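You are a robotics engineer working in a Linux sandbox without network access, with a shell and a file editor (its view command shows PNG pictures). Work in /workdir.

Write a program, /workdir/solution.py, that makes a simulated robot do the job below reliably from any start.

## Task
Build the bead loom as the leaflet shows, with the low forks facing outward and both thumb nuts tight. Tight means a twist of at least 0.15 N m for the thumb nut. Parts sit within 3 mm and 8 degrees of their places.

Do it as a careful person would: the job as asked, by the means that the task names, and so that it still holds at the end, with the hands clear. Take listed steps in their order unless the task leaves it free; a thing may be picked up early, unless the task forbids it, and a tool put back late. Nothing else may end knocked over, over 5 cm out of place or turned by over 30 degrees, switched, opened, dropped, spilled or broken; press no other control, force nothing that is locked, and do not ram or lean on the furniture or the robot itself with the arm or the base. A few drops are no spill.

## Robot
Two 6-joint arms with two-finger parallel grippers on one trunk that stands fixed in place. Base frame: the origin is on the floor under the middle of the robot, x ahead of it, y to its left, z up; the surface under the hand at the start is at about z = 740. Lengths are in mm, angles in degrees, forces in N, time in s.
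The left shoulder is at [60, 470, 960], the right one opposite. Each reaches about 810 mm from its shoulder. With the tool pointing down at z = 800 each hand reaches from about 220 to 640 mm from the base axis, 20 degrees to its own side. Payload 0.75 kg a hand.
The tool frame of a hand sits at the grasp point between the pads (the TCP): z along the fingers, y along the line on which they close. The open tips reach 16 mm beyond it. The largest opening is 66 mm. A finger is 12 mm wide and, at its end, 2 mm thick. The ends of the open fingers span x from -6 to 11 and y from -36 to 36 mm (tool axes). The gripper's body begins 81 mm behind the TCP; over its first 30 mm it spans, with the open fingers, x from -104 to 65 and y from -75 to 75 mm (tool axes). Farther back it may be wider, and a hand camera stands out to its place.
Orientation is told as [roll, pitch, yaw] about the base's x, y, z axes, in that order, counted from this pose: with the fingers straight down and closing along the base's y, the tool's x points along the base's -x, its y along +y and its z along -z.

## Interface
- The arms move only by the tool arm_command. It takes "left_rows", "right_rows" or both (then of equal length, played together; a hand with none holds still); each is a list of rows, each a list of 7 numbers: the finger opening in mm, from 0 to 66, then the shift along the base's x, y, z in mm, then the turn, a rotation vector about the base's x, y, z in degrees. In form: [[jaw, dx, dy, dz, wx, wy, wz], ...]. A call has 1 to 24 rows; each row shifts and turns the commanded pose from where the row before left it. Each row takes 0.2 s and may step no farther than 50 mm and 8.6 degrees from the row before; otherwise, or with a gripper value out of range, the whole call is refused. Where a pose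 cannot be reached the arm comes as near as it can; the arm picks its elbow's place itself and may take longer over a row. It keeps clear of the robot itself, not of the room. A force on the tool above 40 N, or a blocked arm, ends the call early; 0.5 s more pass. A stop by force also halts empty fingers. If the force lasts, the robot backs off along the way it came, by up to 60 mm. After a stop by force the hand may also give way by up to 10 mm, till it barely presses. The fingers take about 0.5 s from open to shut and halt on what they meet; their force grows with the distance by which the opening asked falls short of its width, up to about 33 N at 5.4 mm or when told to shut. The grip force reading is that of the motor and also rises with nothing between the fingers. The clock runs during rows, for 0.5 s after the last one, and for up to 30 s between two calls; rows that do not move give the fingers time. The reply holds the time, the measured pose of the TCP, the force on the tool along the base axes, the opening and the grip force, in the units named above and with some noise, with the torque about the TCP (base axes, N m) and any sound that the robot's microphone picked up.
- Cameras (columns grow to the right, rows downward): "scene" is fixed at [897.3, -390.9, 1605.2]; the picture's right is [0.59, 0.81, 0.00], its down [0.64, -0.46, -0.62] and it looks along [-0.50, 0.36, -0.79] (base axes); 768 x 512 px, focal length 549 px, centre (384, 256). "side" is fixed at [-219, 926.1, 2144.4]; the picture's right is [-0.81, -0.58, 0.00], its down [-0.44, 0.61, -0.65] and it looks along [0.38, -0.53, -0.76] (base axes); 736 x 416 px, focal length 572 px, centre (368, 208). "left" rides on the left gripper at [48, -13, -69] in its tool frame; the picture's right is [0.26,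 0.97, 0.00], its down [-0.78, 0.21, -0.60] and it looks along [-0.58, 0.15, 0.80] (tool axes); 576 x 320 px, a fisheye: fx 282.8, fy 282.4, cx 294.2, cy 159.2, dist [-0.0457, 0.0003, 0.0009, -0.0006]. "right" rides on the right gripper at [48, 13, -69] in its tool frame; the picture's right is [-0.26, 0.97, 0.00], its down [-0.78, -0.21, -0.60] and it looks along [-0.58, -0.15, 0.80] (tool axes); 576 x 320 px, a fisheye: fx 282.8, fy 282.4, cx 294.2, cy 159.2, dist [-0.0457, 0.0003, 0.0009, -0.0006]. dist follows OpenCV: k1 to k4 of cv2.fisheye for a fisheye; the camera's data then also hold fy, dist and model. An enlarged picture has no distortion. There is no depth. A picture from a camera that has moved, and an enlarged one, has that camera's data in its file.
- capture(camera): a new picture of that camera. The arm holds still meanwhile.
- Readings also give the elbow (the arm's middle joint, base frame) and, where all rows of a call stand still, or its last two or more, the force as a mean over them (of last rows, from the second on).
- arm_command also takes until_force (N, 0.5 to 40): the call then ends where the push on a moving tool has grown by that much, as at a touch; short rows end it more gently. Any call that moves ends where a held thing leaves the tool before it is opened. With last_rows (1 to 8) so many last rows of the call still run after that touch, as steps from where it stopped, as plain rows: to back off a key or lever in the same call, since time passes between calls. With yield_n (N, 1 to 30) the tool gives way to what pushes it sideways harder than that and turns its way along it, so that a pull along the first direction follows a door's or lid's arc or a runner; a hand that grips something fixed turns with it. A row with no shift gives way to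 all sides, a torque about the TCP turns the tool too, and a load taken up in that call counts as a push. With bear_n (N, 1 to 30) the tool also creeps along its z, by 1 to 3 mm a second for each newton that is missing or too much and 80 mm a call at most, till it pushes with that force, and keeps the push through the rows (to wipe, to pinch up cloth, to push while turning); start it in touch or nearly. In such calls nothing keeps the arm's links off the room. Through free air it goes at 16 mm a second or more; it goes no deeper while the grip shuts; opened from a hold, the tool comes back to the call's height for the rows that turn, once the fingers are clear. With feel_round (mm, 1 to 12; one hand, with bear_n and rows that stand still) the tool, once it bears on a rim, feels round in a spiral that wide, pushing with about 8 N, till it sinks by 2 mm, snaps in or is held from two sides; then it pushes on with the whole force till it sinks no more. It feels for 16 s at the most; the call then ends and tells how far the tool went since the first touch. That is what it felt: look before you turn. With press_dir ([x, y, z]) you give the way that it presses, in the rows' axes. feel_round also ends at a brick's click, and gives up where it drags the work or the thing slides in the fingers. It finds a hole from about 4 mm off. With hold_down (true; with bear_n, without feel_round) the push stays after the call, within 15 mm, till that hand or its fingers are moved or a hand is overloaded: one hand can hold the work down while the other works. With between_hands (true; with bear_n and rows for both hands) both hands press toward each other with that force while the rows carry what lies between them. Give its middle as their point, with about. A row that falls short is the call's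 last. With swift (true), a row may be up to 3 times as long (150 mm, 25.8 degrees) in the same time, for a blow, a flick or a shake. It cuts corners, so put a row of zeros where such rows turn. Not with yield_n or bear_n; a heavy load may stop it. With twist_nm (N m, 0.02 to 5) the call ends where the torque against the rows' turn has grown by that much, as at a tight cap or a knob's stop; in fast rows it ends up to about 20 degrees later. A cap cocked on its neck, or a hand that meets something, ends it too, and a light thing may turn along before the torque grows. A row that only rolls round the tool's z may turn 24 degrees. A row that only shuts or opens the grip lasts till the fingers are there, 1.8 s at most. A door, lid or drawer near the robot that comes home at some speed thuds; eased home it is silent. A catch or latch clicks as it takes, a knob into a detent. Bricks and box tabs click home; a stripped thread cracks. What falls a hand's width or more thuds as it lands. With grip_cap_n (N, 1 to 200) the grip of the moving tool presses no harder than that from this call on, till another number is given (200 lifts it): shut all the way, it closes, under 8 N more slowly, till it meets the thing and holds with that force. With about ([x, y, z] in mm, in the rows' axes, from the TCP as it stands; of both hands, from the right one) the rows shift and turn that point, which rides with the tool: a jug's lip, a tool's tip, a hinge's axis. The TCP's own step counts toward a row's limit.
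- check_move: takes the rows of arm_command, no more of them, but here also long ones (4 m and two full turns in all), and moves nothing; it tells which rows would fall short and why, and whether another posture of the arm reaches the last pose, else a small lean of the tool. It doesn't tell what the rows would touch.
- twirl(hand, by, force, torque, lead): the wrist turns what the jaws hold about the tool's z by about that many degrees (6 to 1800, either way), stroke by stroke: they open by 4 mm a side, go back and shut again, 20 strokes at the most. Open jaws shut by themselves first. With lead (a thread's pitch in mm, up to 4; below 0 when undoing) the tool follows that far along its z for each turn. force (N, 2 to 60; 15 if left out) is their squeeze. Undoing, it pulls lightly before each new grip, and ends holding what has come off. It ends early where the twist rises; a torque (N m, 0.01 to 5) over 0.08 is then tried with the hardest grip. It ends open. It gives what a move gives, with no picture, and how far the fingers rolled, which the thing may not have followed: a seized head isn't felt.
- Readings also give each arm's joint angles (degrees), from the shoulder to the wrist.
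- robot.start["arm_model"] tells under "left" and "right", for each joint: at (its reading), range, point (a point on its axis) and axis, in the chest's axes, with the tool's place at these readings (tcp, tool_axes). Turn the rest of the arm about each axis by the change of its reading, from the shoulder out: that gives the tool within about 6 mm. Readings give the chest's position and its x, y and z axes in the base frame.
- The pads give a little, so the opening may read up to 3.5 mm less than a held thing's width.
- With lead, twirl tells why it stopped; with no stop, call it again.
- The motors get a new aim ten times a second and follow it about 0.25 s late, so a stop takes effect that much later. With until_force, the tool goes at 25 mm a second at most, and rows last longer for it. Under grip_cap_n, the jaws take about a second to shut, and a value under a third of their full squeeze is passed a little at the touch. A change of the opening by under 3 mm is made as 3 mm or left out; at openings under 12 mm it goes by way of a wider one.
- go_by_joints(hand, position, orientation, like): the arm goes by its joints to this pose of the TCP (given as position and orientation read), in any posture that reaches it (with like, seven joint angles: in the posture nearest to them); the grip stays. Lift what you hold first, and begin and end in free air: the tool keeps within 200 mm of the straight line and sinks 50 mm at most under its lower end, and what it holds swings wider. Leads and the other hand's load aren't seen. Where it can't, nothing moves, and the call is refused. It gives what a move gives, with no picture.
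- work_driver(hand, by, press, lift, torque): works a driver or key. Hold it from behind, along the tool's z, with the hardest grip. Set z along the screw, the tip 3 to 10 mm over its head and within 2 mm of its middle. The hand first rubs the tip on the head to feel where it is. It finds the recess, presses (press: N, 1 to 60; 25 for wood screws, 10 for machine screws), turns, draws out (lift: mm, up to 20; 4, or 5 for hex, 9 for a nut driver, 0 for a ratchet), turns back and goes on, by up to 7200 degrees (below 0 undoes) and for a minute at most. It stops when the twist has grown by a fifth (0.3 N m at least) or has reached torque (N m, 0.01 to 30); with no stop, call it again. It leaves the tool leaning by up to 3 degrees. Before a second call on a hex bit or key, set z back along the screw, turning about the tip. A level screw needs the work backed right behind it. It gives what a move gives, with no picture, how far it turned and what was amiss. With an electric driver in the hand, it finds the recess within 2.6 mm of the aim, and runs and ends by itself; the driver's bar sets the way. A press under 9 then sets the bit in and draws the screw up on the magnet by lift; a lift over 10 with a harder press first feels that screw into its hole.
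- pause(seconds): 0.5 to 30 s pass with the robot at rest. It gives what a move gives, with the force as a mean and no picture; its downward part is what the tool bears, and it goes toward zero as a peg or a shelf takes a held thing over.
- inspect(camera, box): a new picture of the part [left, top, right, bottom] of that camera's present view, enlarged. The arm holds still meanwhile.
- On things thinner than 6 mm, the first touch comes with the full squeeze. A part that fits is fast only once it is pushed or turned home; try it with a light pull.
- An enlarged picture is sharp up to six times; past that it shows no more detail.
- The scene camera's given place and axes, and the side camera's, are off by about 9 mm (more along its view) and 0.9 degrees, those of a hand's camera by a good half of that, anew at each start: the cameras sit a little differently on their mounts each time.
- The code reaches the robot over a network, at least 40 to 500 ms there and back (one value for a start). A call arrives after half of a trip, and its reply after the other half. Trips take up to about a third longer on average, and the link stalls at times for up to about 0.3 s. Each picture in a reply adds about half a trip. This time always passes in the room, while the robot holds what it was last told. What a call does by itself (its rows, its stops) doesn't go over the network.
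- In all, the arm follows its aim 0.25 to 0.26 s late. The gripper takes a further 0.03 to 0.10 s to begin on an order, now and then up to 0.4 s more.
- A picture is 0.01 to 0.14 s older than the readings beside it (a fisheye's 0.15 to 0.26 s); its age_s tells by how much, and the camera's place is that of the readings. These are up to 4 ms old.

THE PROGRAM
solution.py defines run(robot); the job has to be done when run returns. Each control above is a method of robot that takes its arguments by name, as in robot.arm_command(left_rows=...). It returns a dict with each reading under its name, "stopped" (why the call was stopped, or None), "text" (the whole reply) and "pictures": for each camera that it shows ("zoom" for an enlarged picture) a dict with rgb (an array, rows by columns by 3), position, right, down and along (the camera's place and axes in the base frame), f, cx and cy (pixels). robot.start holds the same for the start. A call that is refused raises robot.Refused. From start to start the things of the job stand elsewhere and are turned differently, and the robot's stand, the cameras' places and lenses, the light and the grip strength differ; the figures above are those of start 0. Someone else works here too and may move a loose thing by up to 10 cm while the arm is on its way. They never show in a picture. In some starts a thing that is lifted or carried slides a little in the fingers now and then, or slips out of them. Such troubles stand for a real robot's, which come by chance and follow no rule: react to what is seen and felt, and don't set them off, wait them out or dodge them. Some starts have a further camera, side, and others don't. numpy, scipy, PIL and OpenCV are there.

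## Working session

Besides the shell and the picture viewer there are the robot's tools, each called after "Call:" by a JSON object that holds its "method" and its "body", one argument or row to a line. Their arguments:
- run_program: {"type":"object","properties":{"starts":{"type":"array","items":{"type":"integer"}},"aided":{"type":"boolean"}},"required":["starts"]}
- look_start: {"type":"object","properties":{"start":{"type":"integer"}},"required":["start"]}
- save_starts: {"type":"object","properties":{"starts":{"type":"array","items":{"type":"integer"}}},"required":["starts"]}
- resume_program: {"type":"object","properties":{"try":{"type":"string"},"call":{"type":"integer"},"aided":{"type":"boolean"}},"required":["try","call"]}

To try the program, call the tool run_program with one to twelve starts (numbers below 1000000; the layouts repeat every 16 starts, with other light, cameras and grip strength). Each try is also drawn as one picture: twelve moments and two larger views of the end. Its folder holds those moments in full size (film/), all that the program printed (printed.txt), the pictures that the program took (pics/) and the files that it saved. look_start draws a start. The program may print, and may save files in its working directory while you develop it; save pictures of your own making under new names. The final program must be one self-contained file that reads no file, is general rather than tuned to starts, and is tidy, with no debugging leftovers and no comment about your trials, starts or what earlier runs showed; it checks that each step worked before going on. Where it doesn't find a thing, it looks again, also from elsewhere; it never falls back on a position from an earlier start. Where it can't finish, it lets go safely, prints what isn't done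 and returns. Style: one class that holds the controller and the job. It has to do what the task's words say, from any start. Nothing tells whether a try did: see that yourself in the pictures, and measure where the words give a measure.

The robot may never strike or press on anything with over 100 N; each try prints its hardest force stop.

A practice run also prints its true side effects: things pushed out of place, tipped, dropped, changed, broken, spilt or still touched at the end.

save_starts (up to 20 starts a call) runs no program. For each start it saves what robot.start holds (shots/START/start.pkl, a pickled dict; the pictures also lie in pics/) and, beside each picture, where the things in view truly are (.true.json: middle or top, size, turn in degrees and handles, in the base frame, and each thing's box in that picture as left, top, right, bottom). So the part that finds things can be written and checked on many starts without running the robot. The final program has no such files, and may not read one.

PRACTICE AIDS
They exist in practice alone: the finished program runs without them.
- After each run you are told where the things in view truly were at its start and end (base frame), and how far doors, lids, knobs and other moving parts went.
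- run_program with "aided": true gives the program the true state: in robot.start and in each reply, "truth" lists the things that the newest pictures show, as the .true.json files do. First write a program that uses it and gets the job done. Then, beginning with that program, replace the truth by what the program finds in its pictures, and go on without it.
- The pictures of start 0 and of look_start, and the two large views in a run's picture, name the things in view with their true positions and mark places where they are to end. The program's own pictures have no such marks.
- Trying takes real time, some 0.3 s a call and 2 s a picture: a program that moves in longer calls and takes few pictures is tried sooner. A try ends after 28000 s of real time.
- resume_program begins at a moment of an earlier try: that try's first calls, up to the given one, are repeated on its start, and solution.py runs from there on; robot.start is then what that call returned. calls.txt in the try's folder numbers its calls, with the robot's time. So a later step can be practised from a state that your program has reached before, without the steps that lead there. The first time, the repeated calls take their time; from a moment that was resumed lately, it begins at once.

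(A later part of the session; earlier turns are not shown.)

```bash
cd /workdir && cat src/f_class.py
```

```text
# --------------------------------------------------------------------------- the robot at its job

WIDE_LENS = [60, 0, 516, 320]
JOINT_PLAY = np.array([0.3, 0.7, 0.4, 0.05, 0.05, 0.25])
JOINT_STIFFNESS = np.array([0.7, 1.6, 2.9, 0.2, 0.6, 0.26])
SLACK = spread(0.5, 0.5, 0.5, 0.12, 0.12, 0.12)
MODEL_ERROR = spread(0.12, 0.12, 0.12, 0.1, 0.1, 0.1)
SOCKETED = spread(0.3, 0.3, 0.2, 1, 0.5, 1)
SEATED, STANDING = spread(1.5, 1.5, 1.5, 2, 2, 2), spread(2.5, 2.5, 0.15, 0.2, 0.2, 3)
ROW_SHIFT, ROW_TURN, ROW_ROLL, ROWS = 42.0, 8.0, 23.0, 24
STROKE, LEAD_IN, PITCH = 270.0, 4.8, 1.0
TIGHT, FIRM_TWIST = 0.15, 0.2


class Setback(Exception):
    """A step did not work out."""


def read_pose(reading, name):
    roll, pitch, yaw = reading[name + "_orientation"]
    return frame(reading[name + "_position"], about_z(yaw) @ about_y(pitch) @ about_x(roll) @ TOOL_DOWN)


class LoomBuilder:
    """Keeps one Gaussian belief about arms, cameras and parts, moves the arms by it, and builds the loom."""

    def __init__(self, robot):
        self.robot = robot
        self.mean, self.doubt = np.zeros(0), np.zeros((0, 0))
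        self.kinds = kinds()
        self.things = []
        self.arms = [self.new_arm(name) for name in ("left", "right")]
        self.cameras = [Record(name=name, picture=picture, slot=self.unknown(spread(8, 8, 10, 0.8, 0.8, 0.8)))
                        for name, picture in robot.start["pictures"].items() if name in ("scene", "side")]
        self.base = self.new_thing("base", "base")
        self.block = self.new_thing("block", "parts block")
        self.cradle = self.new_thing("cradle", "bar cradle")
        self.spools = {colour: self.new_thing("spool", colour + " spool") for colour in STUDS}
        self.nuts = [self.new_thing("nut", "thumb nut") for _ in STUDS]
        self.cup = self.new_thing("cup", "bead cup")
        self.uprights = [self.new_thing("upright", "upright") for _ in SOCKETS]
        self.rollers = [self.new_thing("roller", "warp roller") for _ in range(2)]
        self.bars = [self.new_thing("bar", "spring bar") for _ in range(2)]
        self.steps = leaflet_steps()
        self.front, self.back = 300.0, 750.0

    # ----------------------------------------------------------------------- belief

    def unknown(self, doubt):
        """Adds six unknowns to the belief and gives their indices."""
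        slot = np.arange(6) + len(self.mean)
        self.mean, self.doubt = np.r_[self.mean, np.zeros(6)], np.pad(self.doubt, (0, 6))
        self.loosen(slot, doubt)
        return slot

    def loosen(self, slot, doubt, memory=1.0):
        """Adds doubt to six unknowns, of whose past value only the given share is kept."""
        self.mean[slot] *= memory
        self.doubt[slot] *= memory
        self.doubt[:, slot] *= memory
        self.doubt[np.ix_(slot, slot)] += doubt

    def new_arm(self, name):
        start = self.robot.start
        arm = arm_geometry(name, start)
        arm.zeros = self.unknown(spread(1.0, 0.9, 1.1, 3.5, 2.5, 3.0))
        arm.mount = self.unknown(spread(5, 5, 5, 0.3, 0.3, 0.3))
        arm.eye = self.unknown(spread(5, 5, 7, 0.6, 0.6, 0.6))
        arm.slack = self.unknown(SLACK)
        arm.read = read_pose(start, name)
        arm.q = joint_angles(arm, arm.read)
        arm.aim = joint_angles(arm, frame(arm.read[:3, 3] + UP * 6, TOOL_DOWN))
        arm.centre, arm.sag, arm.looked = arm.aim - arm.q, 0.0, arm.q
        arm.jaw = arm.opening = start[name + "_width"]
        arm.lens, arm.tips, arm.gauged = None, [], False
        arm.held, arm.width, arm.free, arm.adrift = None, 0.0, None, False
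        return arm

    def new_thing(self, sort, name):
        thing = Record(name=name, sort=sort, kind=self.kinds[sort], slot=self.unknown(np.eye(6)), rest=None, parent=None,
                       holder=None, done=False, twist=0.0)
        self.things.append(thing)
        return thing

    def put(self, thing, rest, doubt, parent=None, holder=None):
        """Believes anew that the thing rests at this pose: on the table, on a parent or in a hand."""
        if thing.holder:
            thing.holder.held = None
        if holder:
            holder.held = thing
        thing.rest, thing.parent, thing.holder = rest, parent, holder
        self.loosen(thing.slot, doubt, 0.0)

    def tool(self, arm, q=None, mean=None):
        """Where the tool truly is when the joints read q."""
        mean = self.mean if mean is None else mean
        pose = tool_pose(arm, (arm.q if q is None else q) + mean[arm.zeros])
        return nudged(self.mounting(arm, mean) @ pose, mean[arm.slack])

    @staticmethod
    def mounting(arm, mean):
        return nudged(frame(arm.shoulder), mean[arm.mount]) @ frame(-arm.shoulder)

    def readings_for(self, arm, pose):
        """What the joints read when the tool truly is at the pose."""
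        bare = inverse(self.mounting(arm, self.mean)) @ nudged(pose, -self.mean[arm.slack])
        return joint_angles(arm, bare) - self.mean[arm.zeros]

    def pose(self, thing, mean=None):
        mean = self.mean if mean is None else mean
        own = nudged(thing.rest, mean[thing.slot])
        if thing.holder:
            return self.tool(thing.holder, None, mean) @ own
        return self.pose(thing.parent, mean) @ own if thing.parent else own

    def in_hand(self, thing):
        return nudged(thing.rest, self.mean[thing.slot])

    def family(self, thing):
        """The thing and the parts that its sockets or notches hold in place."""
        return [thing] + [other for other in self.things if other.parent is thing
                          and (thing is not self.base or other.done and other.sort == "upright")]

    def known(self):
        return [thing for thing in self.things if thing.rest is not None]

    # ----------------------------------------------------------------------- looking

    def look(self, arm):
        """A view from a hand's camera."""
        picture = self.robot.inspect(camera=arm.name, box=WIDE_LENS)["pictures"]["zoom"]
        if arm.lens is None:
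            arm.lens = inverse(arm.read) @ camera_pose(picture)
        memory = math.exp(-length(arm.q - arm.looked) / 40)
        self.loosen(arm.slack, SLACK * (1 - memory ** 2), memory)
        arm.looked = arm.q
        view = view_of(picture, None)
        view.place = lambda mean: self.tool(arm, None, mean) @ nudged(arm.lens, mean[arm.eye])
        view.arm = arm
        if not arm.gauged and arm.opening > 64:
            self.see_fingers(view)
        return view

    def look_from(self, camera, box):
        """An enlarged view from a fixed camera."""
        picture = self.robot.inspect(camera=camera.name, box=[int(edge) for edge in box])["pictures"]["zoom"]
        view, given = view_of(picture, None), camera_pose(picture)
        view.place = lambda mean: nudged(given, mean[camera.slot])
        view.arm = None
        return view

    def blockers(self, view, spared):
        """The solids that may hide something from the view: the arms and all things but the spared ones."""
        solids = []
        for arm in self.arms:
            solids += placed(hand_solids(round(arm.opening)), self.tool(arm))
            if arm is not view.arm:
                elbow, wrist, _ = skeleton(arm, arm.q)
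                corners = np.array(list(itertools.product((-32, 32), repeat=3)))
                solids += [hull(np.vstack([corners + a, corners + b])) for a, b in ((arm.shoulder, elbow), (elbow, wrist))]
        for thing in self.known():
            if not any(thing is other for other in spared):
                solids += placed(thing.kind.shape.solids, self.pose(thing))
        return solids

    def sight(self, view, shape, where, blockers):
        """Fits a shape whose pose is where(mean) to the view, without changing the belief."""
        view.pose = view.place(self.mean)
        expected = where(self.mean)
        slopes = np.zeros((6, len(self.mean)))
        for index in range(0, len(self.mean), 6):
            for offset, step in enumerate([None] + list(np.eye(6))):
                mean = self.mean.copy()
                mean[index:index + 6] += 0.01 * (np.arange(1, 7) ** 0.5 if step is None else step)
                twist = twist_between(expected, view.pose @ inverse(view.place(mean)) @ where(mean)) / 0.01
                if step is not None:
                    slopes[:, index + offset - 1] = twist
                elif abs(twist).max() < 1e-4:
                    break
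        doubt = slopes @ self.doubt @ slopes.T + MODEL_ERROR
        fit = locate(view, shape, expected, doubt, blockers)
        fit.doubt, fit.slopes, fit.twist = doubt, slopes, twist_between(expected, fit.pose)
        fit.surprise = math.sqrt(fit.twist @ np.linalg.solve(doubt, fit.twist))
        return fit

    def learn(self, fit):
        gain = self.doubt @ fit.slopes.T @ np.linalg.inv(fit.doubt)
        settled = np.linalg.inv(np.linalg.inv(fit.doubt) + fit.weight)
        self.mean = self.mean + gain @ fit.twist
        self.doubt = self.doubt - gain @ (fit.doubt - settled) @ gain.T

    def observe(self, view, thing):
        """Measures a thing in a view; tells whether it was seen where it is believed."""
        members = self.family(thing)
        shape = assembly([(member.kind.shape, inverse(self.pose(thing)) @ self.pose(member)) for member in members])
        shape.pitch = thing.kind.shape.pitch
        blockers = self.blockers(view, members)
        fit = self.sight(view, shape, lambda mean: self.pose(thing, mean), blockers)
        if fit.count < 20 or fit.score < thing.kind.sure:
            return False
        self.learn(fit)
        return True

    def see_fingers(self, view):
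        """Learns from the open fingers' edges how the camera sits on the hand, once three views agree on it."""
        arm = view.arm
        fit = self.sight(view, finger_shape(arm.opening), lambda mean: self.tool(arm, None, mean), [])
        if fit.score > 0.8:
            arm.tips.append(carry(inverse(view.pose) @ fit.pose, (3, 0, 16)))
            if sum(length(tip - arm.tips[-1]) < 0.6 for tip in arm.tips) >= 3:
                self.learn(fit)
                arm.gauged = True

    # ----------------------------------------------------------------------- moving

    def note(self, reading):
        for arm in self.arms:
            arm.read = read_pose(reading, arm.name)
            arm.q, arm.opening = joint_angles(arm, arm.read), reading[arm.name + "_width"]
            arm.force, arm.twist = np.array(reading[arm.name + "_force"]), -arm.read[:3, 2] @ reading[arm.name + "_moment"]
            arm.joints = list(reading[arm.name + "_joint angles"])

    def play(self, arm, aims, rest=0, **options):
        """Moves the arm's aim through these joint angles; tells whether it ran to the end."""
        rows = []
        for start, end in zip([arm.aim] + list(aims), aims):
            count, excess = 1, 2.0
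            turn = ROW_TURN if abs(end - start)[:5].max() > 1e-9 else ROW_ROLL
            while excess > 1:
                poses = [tool_pose(arm, q) for q in np.linspace(start, end, count + 1)]
                steps = np.array([twist_between(a, b) for a, b in zip(poses, poses[1:])])
                excess = max(np.linalg.norm(steps[:, :3], axis=1).max() / ROW_SHIFT,
                             np.linalg.norm(steps[:, 3:], axis=1).max() / turn)
                count = math.ceil(count * excess)
            rows += steps.tolist()
        rows = [[float(arm.jaw)] + row for row in rows + [[0.0] * 6] * rest]
        before = arm.q
        for first in range(0, len(rows), ROWS):
            reading = self.robot.arm_command(**{arm.name + "_rows": rows[first:first + ROWS]}, **options)
            self.note(reading)
            if reading["stopped"] or "out of reach" in reading["text"]:
                for either in self.arms:
                    either.adrift = True
                self.take_aim(arm)
                return False
        if len(aims):
            arm.aim = aims[-1]
        lag, moved = arm.aim - arm.q, arm.q - before
        if moved[1] > 0.35 and arm.force[2] < 8:
            arm.sag = lag[1]
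        arm.centre = np.where(abs(moved) > 0.15, lag - np.sign(moved) * JOINT_PLAY,
                              np.clip(arm.centre, lag - JOINT_PLAY, lag + JOINT_PLAY))
        return True

    def take_aim(self, arm):
        """A call that ends early leaves the commanded poses unknown; this sets one to hold its arm where it is."""
        arm.aim = arm.q + arm.centre
        pose = tool_pose(arm, arm.aim)
        axes = pose[:3, :3] @ TOOL_DOWN
        angles = [heading(axes[2, :0:-1]), -math.asin(axes[2, 0]) / RADIAN, heading(axes[:2, 0])]
        try:
            self.note(self.robot.go_by_joints(hand=arm.name, position=pose[:3, 3].tolist(), orientation=angles, like=arm.joints))
            arm.adrift = False
        except self.robot.Refused:
            arm.aim = arm.q

    def aim_for(self, arm, q, start):
        """The aim under which the joints, coming from start, stop at q in spite of friction and sag."""
        way = q - start
        share = np.clip(abs(way) / 0.08, 0, 1) ** 2
        return q + share * (arm.centre + np.sign(way) * JOINT_PLAY) + (1 - share) * (arm.aim - arm.q)

    def steer(self, arm, *poses, rest=0):
        """A short move through free air, by way of these poses."""
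        stops = [arm.q] + [self.readings_for(arm, within_reach(arm, pose)) for pose in poses]
        self.nudge(arm, [self.aim_for(arm, q, before) for before, q in zip(stops, stops[1:])], rest, keep=0.0)
        arm.free = None

    def nudge(self, arm, aims, rest=0, keep=1.0):
        """Plays aims that may meet a load; of the known sag, which a load would falsify, this share is kept."""
        centre = arm.centre
        if not self.play(arm, aims, rest):
            raise Setback("the arm was stopped")
        arm.centre = arm.centre + keep * (centre - arm.centre)

    def set_jaw(self, arm, opening):
        arm.jaw = float(np.clip(opening, 0, 66))
        self.nudge(arm, [], 2)

    def clearance(self, arm, pose, opening, obstacles, load=None):
        """The least distance from the hand, and its load, to the obstacles, the table, the trunk and the leaflet."""
        points = hand_points(round(opening), arm.side)
        points = carry(pose, points if load is None else np.vstack([points, load]))
        heights = points[:, 2] - TABLE
        behind = (self.back + 0.35 * heights - points[:, 0])[heights < 330]
        near = least_distance(points[heights < 135], obstacles)
        return min(behind.min(initial=40), trunk_distance(points), heights.min(), near)

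    def obstacles(self, spared=()):
        return [(self.pose(thing), thing.kind) for thing in self.known()
                if not thing.holder and not any(thing is other for other in spared)]

    def travel(self, arm, pose, rest=0):
        """Goes up, across and down to a pose, as low as the things on the table allow."""
        for other in self.arms:
            if other is not arm:
                self.park(other)
        self.fly(arm, pose)
        self.steer(arm, pose, rest=rest)

    def fly(self, arm, pose):
        if arm.adrift:
            self.take_aim(arm)
        obstacles, start = self.obstacles(), self.tool(arm)
        load = carry(self.in_hand(arm.held), arm.held.kind.shape.edges[::6, :3]) if arm.held else None
        opening = arm.opening if arm.held else max(arm.jaw, arm.opening)
        for height in np.arange(min(start[2, 3], pose[2, 3]), TABLE + 330, 20):
            ends = [self.readings_for(arm, within_reach(arm, shifted(end, UP * max(height - end[2, 3], 0))))
                    for end in (start, pose)]
            count = int(abs(ends[1] - ends[0]) @ (0.5, 0.4, 0.3, 0.2, 0.2, 0.1)) + 3
            if all(self.clearance(arm, self.tool(arm, q), opening, obstacles, load) > 22 for q in np.linspace(*ends, count)):
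                break
        last = self.readings_for(arm, within_reach(arm, shifted(pose, UP * min(max(height - pose[2, 3], 0), 15))))
        stops = [arm.q, ends[0], ends[1], last]
        aims = [self.aim_for(arm, q, before) for before, q in zip(stops, stops[1:]) if abs(q - before).max() > 0.3]
        if aims:
            self.nudge(arm, aims, keep=0.0)

    def park(self, arm):
        home = frame(arm.shoulder + (230, -20 * arm.side, 20), TOOL_DOWN)
        if length(self.tool(arm)[:3, 3] - home[:3, 3]) > 40:
            self.fly(arm, home)

    def point_slopes(self, arm, point):
        """Shift of a point of the tool, and turn of the tool, per degree of each joint."""
        slopes = jacobian(arm, arm.q)
        slopes[:3] += np.cross(slopes[3:].T * RADIAN, self.tool(arm)[:3, :3] @ point).T
        return slopes

    def sink(self, arm, goal, point, step, gain=0.6):
        """Lowers the tool by a step while the wrist, whose joints have the least play, keeps a point of it over its goal.

        Tells whether the tool has come to bear on something."""
        slopes, height = self.point_slopes(arm, point), self.miss(arm, goal, point)[1]
        change = np.linalg.solve(slopes, [0, 0, -step, 0, 0, 0])
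        change[3:5] += np.linalg.solve(slopes[:2, 3:5], gain * (carry(goal, point) - carry(self.tool(arm), point))[:2])
        if step >= 1:
            change[1] += max(arm.sag - (arm.aim - arm.q)[1] - 0.25, 0)
        centre = arm.centre
        shake = [arm.aim + change + (0, 0, 0, 0, 0, 2.5)] if step < 1 else []
        self.nudge(arm, shake + [arm.aim + change], keep=0.4)
        sunk = height - self.miss(arm, goal, point)[1]
        if sunk > 0.6 * step + 0.3 or not arm.free:
            arm.free = Record(force=min(arm.force[2], arm.free.force + 2 if arm.free else 8), lag=arm.aim - arm.q, owed=0.0)
        elif step:
            arm.centre = centre
            arm.free.owed += step - sunk
        return arm.force[2] > arm.free.force + 8 or (sunk < 0.6 and arm.free.owed > 8)

    def miss(self, arm, goal, point):
        """How far a point of the tool lies beside and above its goal."""
        offset = carry(self.tool(arm), point) - carry(goal, point)
        return length(offset[:2]), offset[2]

    def settle(self, arm, goal, point, height, tolerance):
        """Comes down to this height above the goal with the point right over it, or until the hand touches."""
        patience = 5
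        for _ in range(20):
            beside, above = self.miss(arm, goal, point)
            left = above - height
            if left < 0.8:
                patience -= 1
                if beside < tolerance or patience < 0:
                    break
            if left > 22 or beside > 5:
                self.steer(arm, shifted(goal, UP * (height + max(left / 2.5, 9))))
            elif self.sink(arm, goal, point, np.clip(left - 0.5, 0, max(2.0, 0.45 * left))):
                self.unload(arm)
                break
        beside, above = self.miss(arm, goal, point)
        if beside > 2.5 or above > height + 3.5:
            raise Setback("the hand did not come to rest at its goal")

    def lower(self, arm, goal, point, mouth):
        """Lowers the tool until it is at its goal or bears lightly on something, and gives the height that is left."""
        above = self.miss(arm, goal, point)[1]
        for _ in range(30):
            step = 2.5 if above > mouth - 5 else np.clip(above - 3, 2.5, 8)
            bearing = self.sink(arm, goal, point, step, 0.5 if above > mouth else 0.0)
            above = self.miss(arm, goal, point)[1]
            if bearing or above < -0.5 or (above < 1.5 and arm.free.owed > 3):
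                break
        return above

    def unload(self, arm):
        """Takes back what the aim has gone on since the hand last sank freely."""
        self.nudge(arm, [arm.q + arm.free.lag])
        arm.free.owed = 0.0

    def stir(self, arm, point, radius):
        """Moves a point of the tool round a small level circle, so that a part that bears on a rim drops in."""
        slopes = self.point_slopes(arm, point)[:2, 3:5]
        self.nudge(arm, [arm.aim + np.r_[0, 0, 0, np.linalg.solve(slopes, about_z(angle)[:2, 0] * radius), 0]
                         for angle in range(0, 405, 45)] + [arm.aim])

    def rise(self, arm, height, rest=0):
        start = self.tool(arm)
        self.steer(arm, shifted(start, UP * min(5, height / 2)))
        self.steer(arm, shifted(start, UP * height * 0.4), shifted(start, UP * height), rest=rest)
```

```bash
cd /workdir && cat src/g_choose.py src/h_skills.py
```

```text
    # ----------------------------------------------------------------------- choosing grips

    def pose_cost(self, arm, pose, opening, obstacles):
        """What it costs to bring the hand down to a pose and take it away again."""
        cost = strain(arm, pose)
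        for lift in (0, 25, 50):
            if cost < np.inf:
                room = self.clearance(arm, shifted(pose, UP * lift), opening, obstacles)
                cost += np.inf if room < 3 else max(10 - room, 0) ** 2 / 60
        return cost

    def hold_at(self, arm, thing, place, hold, obstacles):
        """The cost of a grip on the thing at this place, and the turn of the thing onto itself that makes it cheapest."""
        options = []
        for turn in thing.kind.turns:
            tool = place @ turn @ hold.pose
            if tool[2, 2] < -0.6:
                lean = (angle_between(tool[:3, 2], -UP) / 42) ** 2
                options.append((strain(arm, tool) + lean, lean, tool, turn))
        best = np.inf, None
        for rough, lean, tool, turn in sorted(options, key=lambda option: option[0]):
            if rough >= best[0]:
                break
            cost = lean + self.pose_cost(arm, tool, min(hold.width + 16, 66), obstacles)
            if cost < best[0]:
                best = cost, turn
        return best

    def holds(self, thing, place, grips, obstacles):
        """The ways to hold the thing at this place, the cheapest first."""
        options = []
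        for arm, hold in itertools.product(self.arms, grips):
            cost, turn = self.hold_at(arm, thing, place, hold, obstacles)
            if cost < np.inf:
                options.append(Record(arm=arm, grip=hold, turn=turn, cost=cost + hold.cost / 2))
        return sorted(options, key=lambda option: option.cost)

    def cheapest_with(self, options, thing, place, obstacles):
        """Of these ways to hold the thing somewhere, the one that costs least when it has to serve at this place too."""
        best = Record(cost=np.inf)
        for option in options:
            if option.cost + option.grip.cost / 2 >= best.cost:
                continue
            cost, turn = self.hold_at(option.arm, thing, place, option.grip, obstacles)
            cost += option.cost + option.grip.cost / 2
            if cost < best.cost:
                best = Record(arm=option.arm, grip=option.grip, cost=cost, start=option.turn, end=turn)
        return best

    def free_spots(self, thing, arms, obstacles, keep_off=None):
        """Places on the table and on the base where the thing can stand and these arms reach it, the best first."""
        base = self.pose(self.base)
        spots = [(None, flat(x, y, TABLE)) for x in np.arange(self.front + thing.kind.size + 10, self.back - 90, 25)
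                 for y in range(-450, 451, 25)]
        spots = [(None, spot) for _, spot in spots if keep_off is None or gaps(keep_off, spot[None, :3, 3]).min() > 65]
        spots += [(self.base, base @ flat(x, y, PLATE)) for x in range(-70, 71, 20) for y in range(-5, 76, 20)
                  if y + thing.kind.size < 105]
        places = np.array([spot[:3, 3] for _, spot in spots])
        cost = sum(np.maximum(np.linalg.norm(places[:, :2] - arm.shoulder[:2], axis=1) - 500, 0) ** 2 for arm in arms) / 4000
        room = np.min([distances(carry(inverse(pose), places + UP * 15), sort.shape.bulks) if sort is not self.base.kind else
                       np.where(places[:, 2] > TABLE + 1, 99, distances(carry(inverse(pose), places), sort.shape.bulks))
                       for pose, sort in obstacles], 0) - thing.kind.size
        cost += np.where(room < 12, np.inf, np.maximum(45 - room, 0) ** 2 / 600)
        cost += np.linalg.norm(places - self.pose(thing)[:3, 3], axis=1) / 800
        return [spots[index] for index in distinct(places, -cost, 38, 6)]

    def set_aside(self, thing, takes, finishes=None, keep_off=None):
        """The cheapest move of the thing to a free spot, from which one of the finishing grips has to serve."""
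        obstacles, best = self.obstacles([thing]), Record(cost=np.inf)
        arms = [options[0].arm for options in (takes, finishes) if options]
        for parent, spot in self.free_spots(thing, arms, obstacles, keep_off):
            for yaw in [0] if thing.sort in ("spool", "nut", "cup") else range(0, 360 if thing.sort == "upright" else 180, 30):
                place = spot @ flat(0, 0, thing.kind.stand, yaw)
                move = self.cheapest_with(takes[:10], thing, place, obstacles)
                if finishes and move.cost < best.cost:
                    move.cost += self.cheapest_with(finishes[:10], thing, place, obstacles).cost
                if move.cost < best.cost:
                    best, move.parent, move.seat = move, parent, None
                    move.pose = inverse(self.pose(parent)) @ place if parent else place
        return best

    def seat_holds(self, thing, seat):
        grips = [hold for hold in thing.kind.grips if thing.sort != "nut" or hold.lean == 0]
        return self.holds(thing, self.pose(self.base) @ seat.pose, grips, self.obstacles([thing]))

    def next_move(self, things, seat):
        """The cheapest way to bring one of the things to the seat, or else to a spot where it can be gripped anew."""
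        finishes, place = self.seat_holds(things[0], seat), self.pose(self.base) @ seat.pose
        moves, starts = [], []
        for thing in things:
            obstacles = self.obstacles([thing])
            takes = self.holds(thing, self.pose(thing), thing.kind.grips, obstacles)
            fitting = [take for take in takes if any(take.arm is end.arm and take.grip is end.grip for end in finishes)]
            move = self.cheapest_with(fitting, thing, place, obstacles)
            move.thing, move.parent, move.pose, move.seat = thing, self.base, seat.pose, seat
            moves.append(move)
            if takes:
                starts.append((takes, thing))
        if starts and finishes:
            takes, thing = min(starts, key=lambda start: start[0][0].cost)
            if min(move.cost for move in moves) > takes[0].cost + finishes[0].cost + PASS_ON:
                move = self.set_aside(thing, takes, finishes)
                if move.cost == np.inf and takes[0].cost > 1.5:
                    move = self.set_aside(thing, takes)
                    move.cost += 3 * PASS_ON
                move.thing, move.cost = thing, move.cost + PASS_ON
                moves.append(move)
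        best = min(moves, key=lambda move: move.cost)
        if best.cost == np.inf:
            raise Setback(f"no grip brings the {things[0].name} to its place")
        return best

    # ----------------------------------------------------------------------- choosing where the base stands

    def stand(self):
        pose = self.pose(self.base)
        return np.array([*pose[:2, 3], heading(pose[:2, 0])])

    def stand_cost(self, stands):
        """How hard the open seats are to reach, for each of these stands of the base."""
        total = np.zeros(stands.shape[:-1])
        for seat in (seat for step in self.steps for seat in step if not seat.thing and seat.sort != "spool"):
            sort = self.kinds[seat.sort]
            if not hasattr(seat, "wrists"):
                seat.wrists = wrist_places(self.arms[0], seat.pose, sort.grips[:1 if seat.sort == "nut" else None], sort.turns)
            wrists, costs = spun(stands, seat.wrists[0]), seat.wrists[1]
            rack = {"upright": self.block, "roller": self.cradle, "bar": self.cradle}.get(seat.sort)
            efforts = [(reach_strain(arm, wrists) * (2 if seat.sort == "nut" else 1) + costs).min(-1)
                       + (PASS_ON if rack and self.pose(rack)[1, 3] * arm.side > 0 else 0) for arm in self.arms]
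            total += np.minimum(*efforts)
        if any(not seat.thing for seat in self.steps[-1]):
            spots = spun(stands, rectangle(0, 35, PLATE, 70, 40, 70))[..., :2]
            total += sum(np.maximum(np.linalg.norm(spots - arm.shoulder[:2], axis=-1) - 580, 0) ** 2
                         for arm in self.arms).min(-1) / 1200
        overhang = self.front - spun(stands, rectangle(0, 0, 0, 160, 95, 40))[..., 0].min(-1)
        return total + np.maximum(overhang, 0) ** 2 / 600

    def slides(self, start):
        """All short and long pulls at a mortise that may follow a start, each with its cost."""
        ways = np.array([about_z(angle)[:2, 0] for angle in range(0, 360, 15)])
        walls = np.vstack([carry(self.pose(rack), rectangle(0, 0, 0, 100, 62, 8)[:, :3]) for rack in (self.block, self.cradle)]
                          + [line((self.back - 30, -300, 0), (self.back - 30, 300, 0), 10)[:, :3]])
        loose = [thing for thing in self.known() if thing.kind.grips and not thing.parent and not thing.holder]
        places = np.array([self.pose(thing)[:3, 3] for thing in loose]).reshape(-1, 3)
        sizes = np.array([thing.kind.size for thing in loose])
        least_gap = min(14, gaps(start.stand, walls).min() - 0.5)
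        leeway = np.minimum(sizes + 14, gaps(start.stand, places) - 0.5)
        options = []
        for arm, seat in itertools.product(self.arms, (seat for seat in self.steps[3] if not seat.thing)):
            handle = seat.pose[:3, 3]
            if length((spun(start.stand, handle[None])[0] - arm.shoulder)[:2]) > 650:
                continue
            stands = slid(start.stand, handle, ways, 24)
            span = np.linalg.norm((spun(stands, handle[None])[..., 0, :] - arm.shoulder)[..., :2], axis=-1)
            blocked = (gaps(stands, walls).min(-1) < least_gap) | (span > 650) | (span < 270) | (stands[..., 0] < self.front + 55)
            swept = np.maximum.accumulate(gaps(stands, places) < leeway, 1) | start.swept
            effort = start.effort + 1.2 + np.arange(1, 25) * STRIDE / 150 + np.maximum.accumulate(span.clip(570) - 570, 1) / 50
            costs = effort + swept.sum(-1) * 2.0 + self.stand_cost(stands)
            for way, step in np.argwhere(~np.maximum.accumulate(blocked, 1)):
                pull = Record(arm=arm, handle=handle, track=stands[way, :step + 1], way=ways[way])
                options.append(Record(pulls=start.pulls + [pull], stand=stands[way, step], swept=swept[way, step],
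                                      effort=effort[way, step], cost=costs[way, step], loose=loose))
        return options

    def slide_plans(self):
        """Sequences of up to three pulls that leave the base at a better stand, the best first."""
        here = Record(pulls=[], stand=self.stand(), swept=False, effort=0.0)
        plans, starts = [], [here]
        for _ in range(3):
            options = [option for start in starts for option in self.slides(start)]
            if not options:
                break
            places = np.array([option.stand for option in options]) * (1, 1, 2.5)
            starts = [options[index] for index in distinct(places, [-option.cost for option in options], 35, 10)]
            plans += starts
        limit = self.stand_cost(here.stand) - 1.0
        return sorted((plan for plan in plans if plan.cost < limit), key=lambda plan: plan.cost)

    # ----------------------------------------------------------------------- taking and placing

    def take(self, move):
        """Looks at the thing from close by, grips it as planned and lifts it clear."""
        arm, hold, thing = move.arm, move.grip, move.thing
        planned = self.pose(thing)
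        arm.jaw = 66.0
        self.travel(arm, shifted(planned @ move.start @ hold.pose, UP * 70), 1)
        view = self.look(arm)
        if thing.parent:
            self.observe(view, thing.parent)
        if not self.observe(view, thing):
            raise Setback(f"the {thing.name} is not where it was")
        place = self.pose(thing) @ move.start
        goal = place @ hold.pose
        arm.jaw = min(hold.width + 16, 66.0)
        self.steer(arm, shifted(goal, UP * 45), shifted(goal, UP * 20))
        self.settle(arm, goal, np.array([0, 0, 10.0]), 0, 1.3)
        self.set_jaw(arm, 0)
        if abs(arm.opening + 1.0 - hold.width) > 3.5:
            self.set_jaw(arm, hold.width + 16)
            raise Setback(f"the grip on the {thing.name} missed")
        rest = inverse(self.tool(arm)) @ place
        rest[1, 3] -= carry(rest, hold.pose[:3, 3] + hold.pose[:3, 2] * 10)[1]
        self.put(thing, rest, spread(1, 0.6, 0.8, 2, 2, 2), holder=arm)
        arm.width = arm.opening
        self.rise(arm, 45)

    def see_held(self, arm, view):
        """Measures how the held thing lies in the fingers, where it may have slid."""
        thing = arm.held
        for slide in (spread(1, 0.1, 1, 0.5, 2.5, 0.5), spread(5, 0.5, 6, 2, 10, 3)):
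            self.loosen(thing.slot, slide)
            if abs(arm.opening - arm.width) < 3 and self.observe(view, thing):
                return
        raise Setback(f"the {thing.name} is not seen in the hand")

    def hover(self, arm, parent, pose, mouth):
        """Brings the held thing to just above the mouth of its place, looking at both on the way.

        Gives the tool's goal and the point of the tool at which the thing will touch first."""
        thing = arm.held

        def goal():
            return (self.pose(parent) @ pose if parent else pose) @ inverse(self.in_hand(thing))

        self.travel(arm, shifted(goal(), UP * (mouth + 48)), 1)
        for height in (mouth + 20, mouth + 13):
            view = self.look(arm)
            if parent and not self.observe(view, parent):
                raise Setback(f"the {parent.name} is not where it was")
            self.see_held(arm, view)
            self.steer(arm, shifted(goal(), UP * height), rest=int(height > mouth + 15))
        point = carry(self.in_hand(thing), (0, 0, -TENON * (thing.sort == "upright")))
        self.settle(arm, goal(), point, mouth + 2, 0.8 if mouth else 2.0)
        return goal(), point

    def insert(self, arm, goal, point, mouth):
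        """Lowers the held thing all the way, stirring it where it bears on a rim."""
        left, radii = self.lower(arm, goal, point, mouth), [5.0, 3.5, 2.5, 1.5]
        while left > (2.2 if mouth else 4.0):
            if not radii:
                raise Setback(f"the {arm.held.name} does not go in")
            self.stir(arm, point, radii.pop())
            stuck, left = left, self.miss(arm, goal, point)[1]
            if left < stuck - 1.5:
                left = self.lower(arm, goal, point, mouth)

    def let_go(self, arm, parent, pose, doubt):
        """Opens the fingers, draws the hand up and looks where the thing has come to rest."""
        thing = arm.held
        self.unload(arm)
        self.set_jaw(arm, arm.opening + 15)
        self.put(thing, pose, doubt, parent)
        self.rise(arm, 60)
        self.confirm(arm, thing)

    def confirm(self, arm, thing):
        self.set_jaw(arm, 66)
        view = self.look(arm)
        if thing.parent:
            self.observe(view, thing.parent)
        if not self.observe(view, thing):
            raise Setback(f"the {thing.name} is not where it was put")

    def misfit(self, thing, seat):
        """By how many millimetres and degrees the thing is off its seat."""
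        off = inverse(self.pose(self.base) @ seat.pose) @ self.pose(thing)
        axes = {"upright": (0, 2), "roller": (1,), "bar": (1,)}.get(thing.sort, (2,))
        cosine = min(abs(off[axis, axis]) if axis == 1 else off[axis, axis] for axis in axes)
        return length(off[:3, 3]), math.acos(np.clip(cosine, -1, 1)) / RADIAN

    def carry_out(self, move):
        """Takes a thing and puts it at a seat or a free spot."""
        arm, thing, seat = move.arm, move.thing, move.seat
        self.take(move)
        if seat and thing.sort == "nut":
            self.screw_on(arm, seat)
        else:
            mouth = seat.depth if seat else 0.0
            self.insert(arm, *self.hover(arm, move.parent, move.pose @ move.end, mouth), mouth)
            self.let_go(arm, move.parent, move.pose @ move.end, SEATED if seat else STANDING)
        if seat:
            shift, turn = self.misfit(thing, seat)
            if shift > 2.7 or turn > 6:
                raise Setback(f"the {thing.name} is not fully in its place")
            seat.thing, thing.done = thing, True
            if thing.sort == "upright":
                self.put(thing, seat.pose, SOCKETED, self.base)

    # ----------------------------------------------------------------------- thumb nuts

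    def stroke(self, arm, nut, angle, **options):
        """Turns the gripped nut clockwise about its own axis; tells whether the stroke ran to its end."""
        start, axis, aims = tool_pose(arm, arm.aim), frame((NUT_OFFSET, 0, 0)), []
        for turn in np.linspace(0, angle, math.ceil(angle / 7.9) + 1)[1:]:
            aims.append(joint_angles(arm, start @ axis @ flat(0, 0, 0, turn) @ inverse(axis)))
        centre = arm.centre
        whole = self.play(arm, aims, **options)
        arm.centre = centre
        if abs(arm.opening - arm.width) > 3:
            raise Setback("the thumb nut left the fingers")
        return whole

    def see_nut(self, arm, nut):
        """Looks at the nut on its stud, with which the base may have been drawn along."""
        self.loosen(self.base.slot, spread(3, 3, 0.01, 0.01, 0.01, 1))
        self.loosen(nut.slot, spread(0.1, 0.1, 1, 0.3, 0.3, 0.1))
        view = self.look(arm)
        if not (self.observe(view, self.base) and self.observe(view, nut)):
            raise Setback("the thumb nut is not seen on its stud")

    def regrip(self, arm, nut):
        """Opens the fingers, turns the wrist back and grips the nut again, the tips just clear of the spool."""
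        self.set_jaw(arm, 42)
        back = np.r_[arm.aim[:5], -STROKE / 2 * arm.side]
        turn = tool_pose(arm, back)[:3, :3] - tool_pose(arm, arm.aim)[:3, :3]
        self.nudge(arm, [back, joint_angles(arm, shifted(tool_pose(arm, back), -turn[:, 0] * NUT_OFFSET))], 1)
        self.see_nut(arm, nut)
        point, foot = np.array([NUT_OFFSET, 0, 16]), self.pose(nut)[:3, 3]
        goal = frame(foot, self.tool(arm)[:3, :3]) @ frame(-point)
        arm.free = None
        for count in range(18):
            beside, above = self.miss(arm, goal, point)
            if above < max(TABLE + NUT_FOOT + 0.5 - foot[2], -3):
                self.steer(arm, shifted(goal, UP * 3))
                self.nudge(arm, [arm.aim + np.eye(6)[1] * (arm.sag - (arm.aim - arm.q)[1]) / 2])
            elif above < 4.2 + count / 10 and beside < 1.3 + count / 15:
                break
            elif self.sink(arm, goal, point, 2.0 * (above >= 4.2)):
                self.unload(arm)
                break
        beside, above = self.miss(arm, goal, point)
        if above < 7 and beside < 3:
            self.set_jaw(arm, 0)
        if abs(arm.opening - 23) > 2.5:
            raise Setback("the grip on the thumb nut missed")
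        arm.width = arm.opening

    def tighten(self, arm, nut):
        """Turns the nut on until the fingers slip, again and again from the angle at which they bite on its flutes.

        Gives the twists that this took, each paired with the twist of the empty wrist."""
        twists, roll = [], np.eye(6)[5] * arm.side
        for count in range(6):
            if count:
                self.set_jaw(arm, 0)
            self.stroke(arm, nut, 14)
            loaded = arm.twist
            back = 13 if loaded > 0.29 else 5
            self.set_jaw(arm, 32)
            self.nudge(arm, [arm.aim - (back + 6) * roll, arm.aim - back * roll])
            twists.append((loaded, arm.twist))
        return twists

    def screw_on(self, arm, seat):
        """Sets the held nut on its stud and turns it, stroke by stroke, until it is tight."""
        nut = arm.held
        turn = min(nut.kind.turns, key=lambda turn: abs(STROKE / 2 + arm.side * joint_angles(
            arm, self.pose(self.base) @ seat.pose @ turn @ inverse(self.in_hand(nut)))[5]))
        start = shifted(seat.pose @ turn, UP * (seat.depth - LEAD_IN))
        goal, point = self.hover(arm, self.base, start, LEAD_IN)
        self.lower(arm, goal, point, LEAD_IN)
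        in_hand = self.in_hand(nut)
        self.put(nut, start, spread(0.3, 0.3, 1, 1, 1, 1), self.base)
        for _ in range(3):
            self.stroke(arm, nut, STROKE / 3)
            if self.miss(arm, goal, point)[1] > 2:
                self.stir(arm, point, 2.0)
        if self.miss(arm, goal, point)[1] > 2:
            self.put(nut, in_hand, spread(1, 1, 1, 2, 2, 2), holder=arm)
            raise Setback("the thumb nut does not go onto its stud")
        self.run_down(arm, nut)

    def run_down(self, arm, nut):
        """Turns the nut stroke by stroke until the twist rises, then tightens it."""
        twists, seated = [], False
        for _ in range(22):
            self.regrip(arm, nut)
            if not seated:
                seated = not self.stroke(arm, nut, STROKE, twist_nm=0.1) or arm.twist > 0.3
                nut.rest = shifted(nut.rest, -UP * np.clip(self.pose(nut)[2, 3] - TABLE - NUT_FOOT, 0, PITCH * STROKE / 360))
                continue
            twists += self.tighten(arm, nut)
            loaded, empty = np.array(twists).T
            nut.twist = np.sort(loaded)[-3:].mean() - empty.mean()
            if nut.twist < TIGHT / 2:
                twists, seated = [], False
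            elif len(twists) >= (12 if nut.twist > FIRM_TWIST else 24):
                self.set_jaw(arm, 42)
                self.rise(arm, 50)
                self.set_jaw(arm, 66)
                return self.see_nut(arm, nut)
        raise Setback("the thumb nut does not get tight")

    # ----------------------------------------------------------------------- sliding the base

    def pull(self, pull):
        """Draws the base along a planned track by the shut fingertips in a mortise."""
        arm, obstacles = pull.arm, self.obstacles([self.base])
        stands = [self.stand(), *pull.track]

        def tool_at(stand, hold):
            return flat(*stand[:2], TABLE, stand[2]) @ frame(pull.handle) @ hold.pose

        def cost(hold):
            poses = [tool_at(stands[index], hold) for index in (0, len(stands) // 2, -1)]
            if trunk_distance(carry(shifted(poses[-1], np.r_[pull.way * 18, -6]), hand_points(0, arm.side))) < 0:
                return np.inf
            return hold.cost + sum(self.pose_cost(arm, pose, 0, obstacles) for pose in poses) / 3

        hold = min(handle_grips(), key=cost)
        if cost(hold) == np.inf:
            return False
        arm.jaw = 66.0
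        self.travel(arm, shifted(tool_at(self.stand(), hold), UP * 70), 1)
        if not self.observe(self.look(arm), self.base):
            raise Setback("the base is not where it was")
        self.set_jaw(arm, 0)
        goal, tip = tool_at(self.stand(), hold), np.array([2.8, 0, 16])
        self.steer(arm, shifted(goal, UP * 28))
        self.settle(arm, goal, tip, 11, 2.0)
        if self.lower(arm, goal, tip, 9) > 4:
            raise Setback("the fingertips did not find the mortise")
        for first in range(0, len(pull.track), 6):
            leg = [self.stand(), *pull.track[first:first + 6]]
            self.drag(arm, [tool_at(stand, hold) for stand in leg[1:]], tip, pull.way)
            x, y, yaw = min(leg, key=lambda stand: self.miss(arm, tool_at(stand, hold), tip)[0])
            self.put(self.base, flat(x, y, TABLE, yaw), spread(12, 12, 0.3, 0.1, 0.1, 4))
            if not self.observe(self.look(arm), self.base):
                raise Setback("the base is not where it was drawn")
            if length((self.stand() - leg[-1]) * (1, 1, 2.5)) > 18:
                break
        self.ease(arm)
        self.rise(arm, 50)
        self.loosen(self.base.slot, spread(2, 2, 0.05, 0.02, 0.02, 1))
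        self.set_jaw(arm, 66)
        if not self.observe(self.look(arm), self.base):
            raise Setback("the base is not where it was drawn")
        return True

    def drag(self, arm, track, tip, way):
        """Leads the loaded fingertips along a track, the aim running ahead as far as it takes."""
        goal = track[-1]
        for _ in range(len(track) + 8):
            here = carry(self.tool(arm), tip)
            left = (carry(goal, tip) - here)[:2] @ way
            if left < 3 or length(tool_pose(arm, arm.aim)[:3, 3] - arm.read[:3, 3]) > 70:
                break
            near = track[max(len(track) - 1 - int(left / STRIDE), 0)]
            off = (carry(near, tip) - here - UP * 1.5) * (0.5, 0.5, 0.8)
            off[:2] += way * (min(left, 14) - off[:2] @ way)
            spin = wrapped(heading(near[:2, 1]) - heading(self.tool(arm)[:2, 1]))
            change = np.linalg.solve(self.point_slopes(arm, tip), np.r_[off, 0, 0, spin / 2])
            if trunk_distance(carry(tool_pose(arm, arm.aim + change), hand_points(0, arm.side))) < -5:
                break
            self.nudge(arm, [arm.aim + change / 2, arm.aim + change])

    def ease(self, arm):
        """Takes the aim back to where the hand has got, so that it no longer pulls."""
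        aim = tool_pose(arm, arm.aim)
        self.nudge(arm, [joint_angles(arm, shifted(aim, (arm.read - aim)[:3, 3] * (1, 1, 0)))])

    def bring_base_near(self):
        """Slides the base, with loose parts first set out of its way, until the open seats are within easy reach."""
        for _ in range(12):
            for plan in self.slide_plans():
                swept = [thing for thing, hit in zip(plan.loose, plan.swept) if hit]
                if swept:
                    takes = self.holds(swept[0], self.pose(swept[0]), swept[0].kind.grips, self.obstacles(swept[:1]))
                    move = self.set_aside(swept[0], takes, keep_off=np.vstack([pull.track for pull in plan.pulls]))
                    if move.cost < np.inf:
                        move.thing = swept[0]
                        self.carry_out(move)
                        break
                elif self.pull(plan.pulls[0]):
                    break
            else:
                return

    # ----------------------------------------------------------------------- the job

    def candidates(self, seat):
        if seat.colour:
            return [self.spools[seat.colour]]
        return [thing for thing in self.things if thing.sort == seat.sort and not thing.done]

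    def hardest(self, seats):
        """The seat that is worst to reach goes first, while the others leave it room."""
        return max(seats, key=lambda seat: min([way.cost for way in self.seat_holds(self.candidates(seat)[0], seat)] + [99]))

    def assemble(self):
        for step in self.steps:
            while any(not seat.thing for seat in step):
                seat = self.hardest([seat for seat in step if not seat.thing])
                while not seat.thing:
                    self.carry_out(self.next_move(self.candidates(seat), seat))
```

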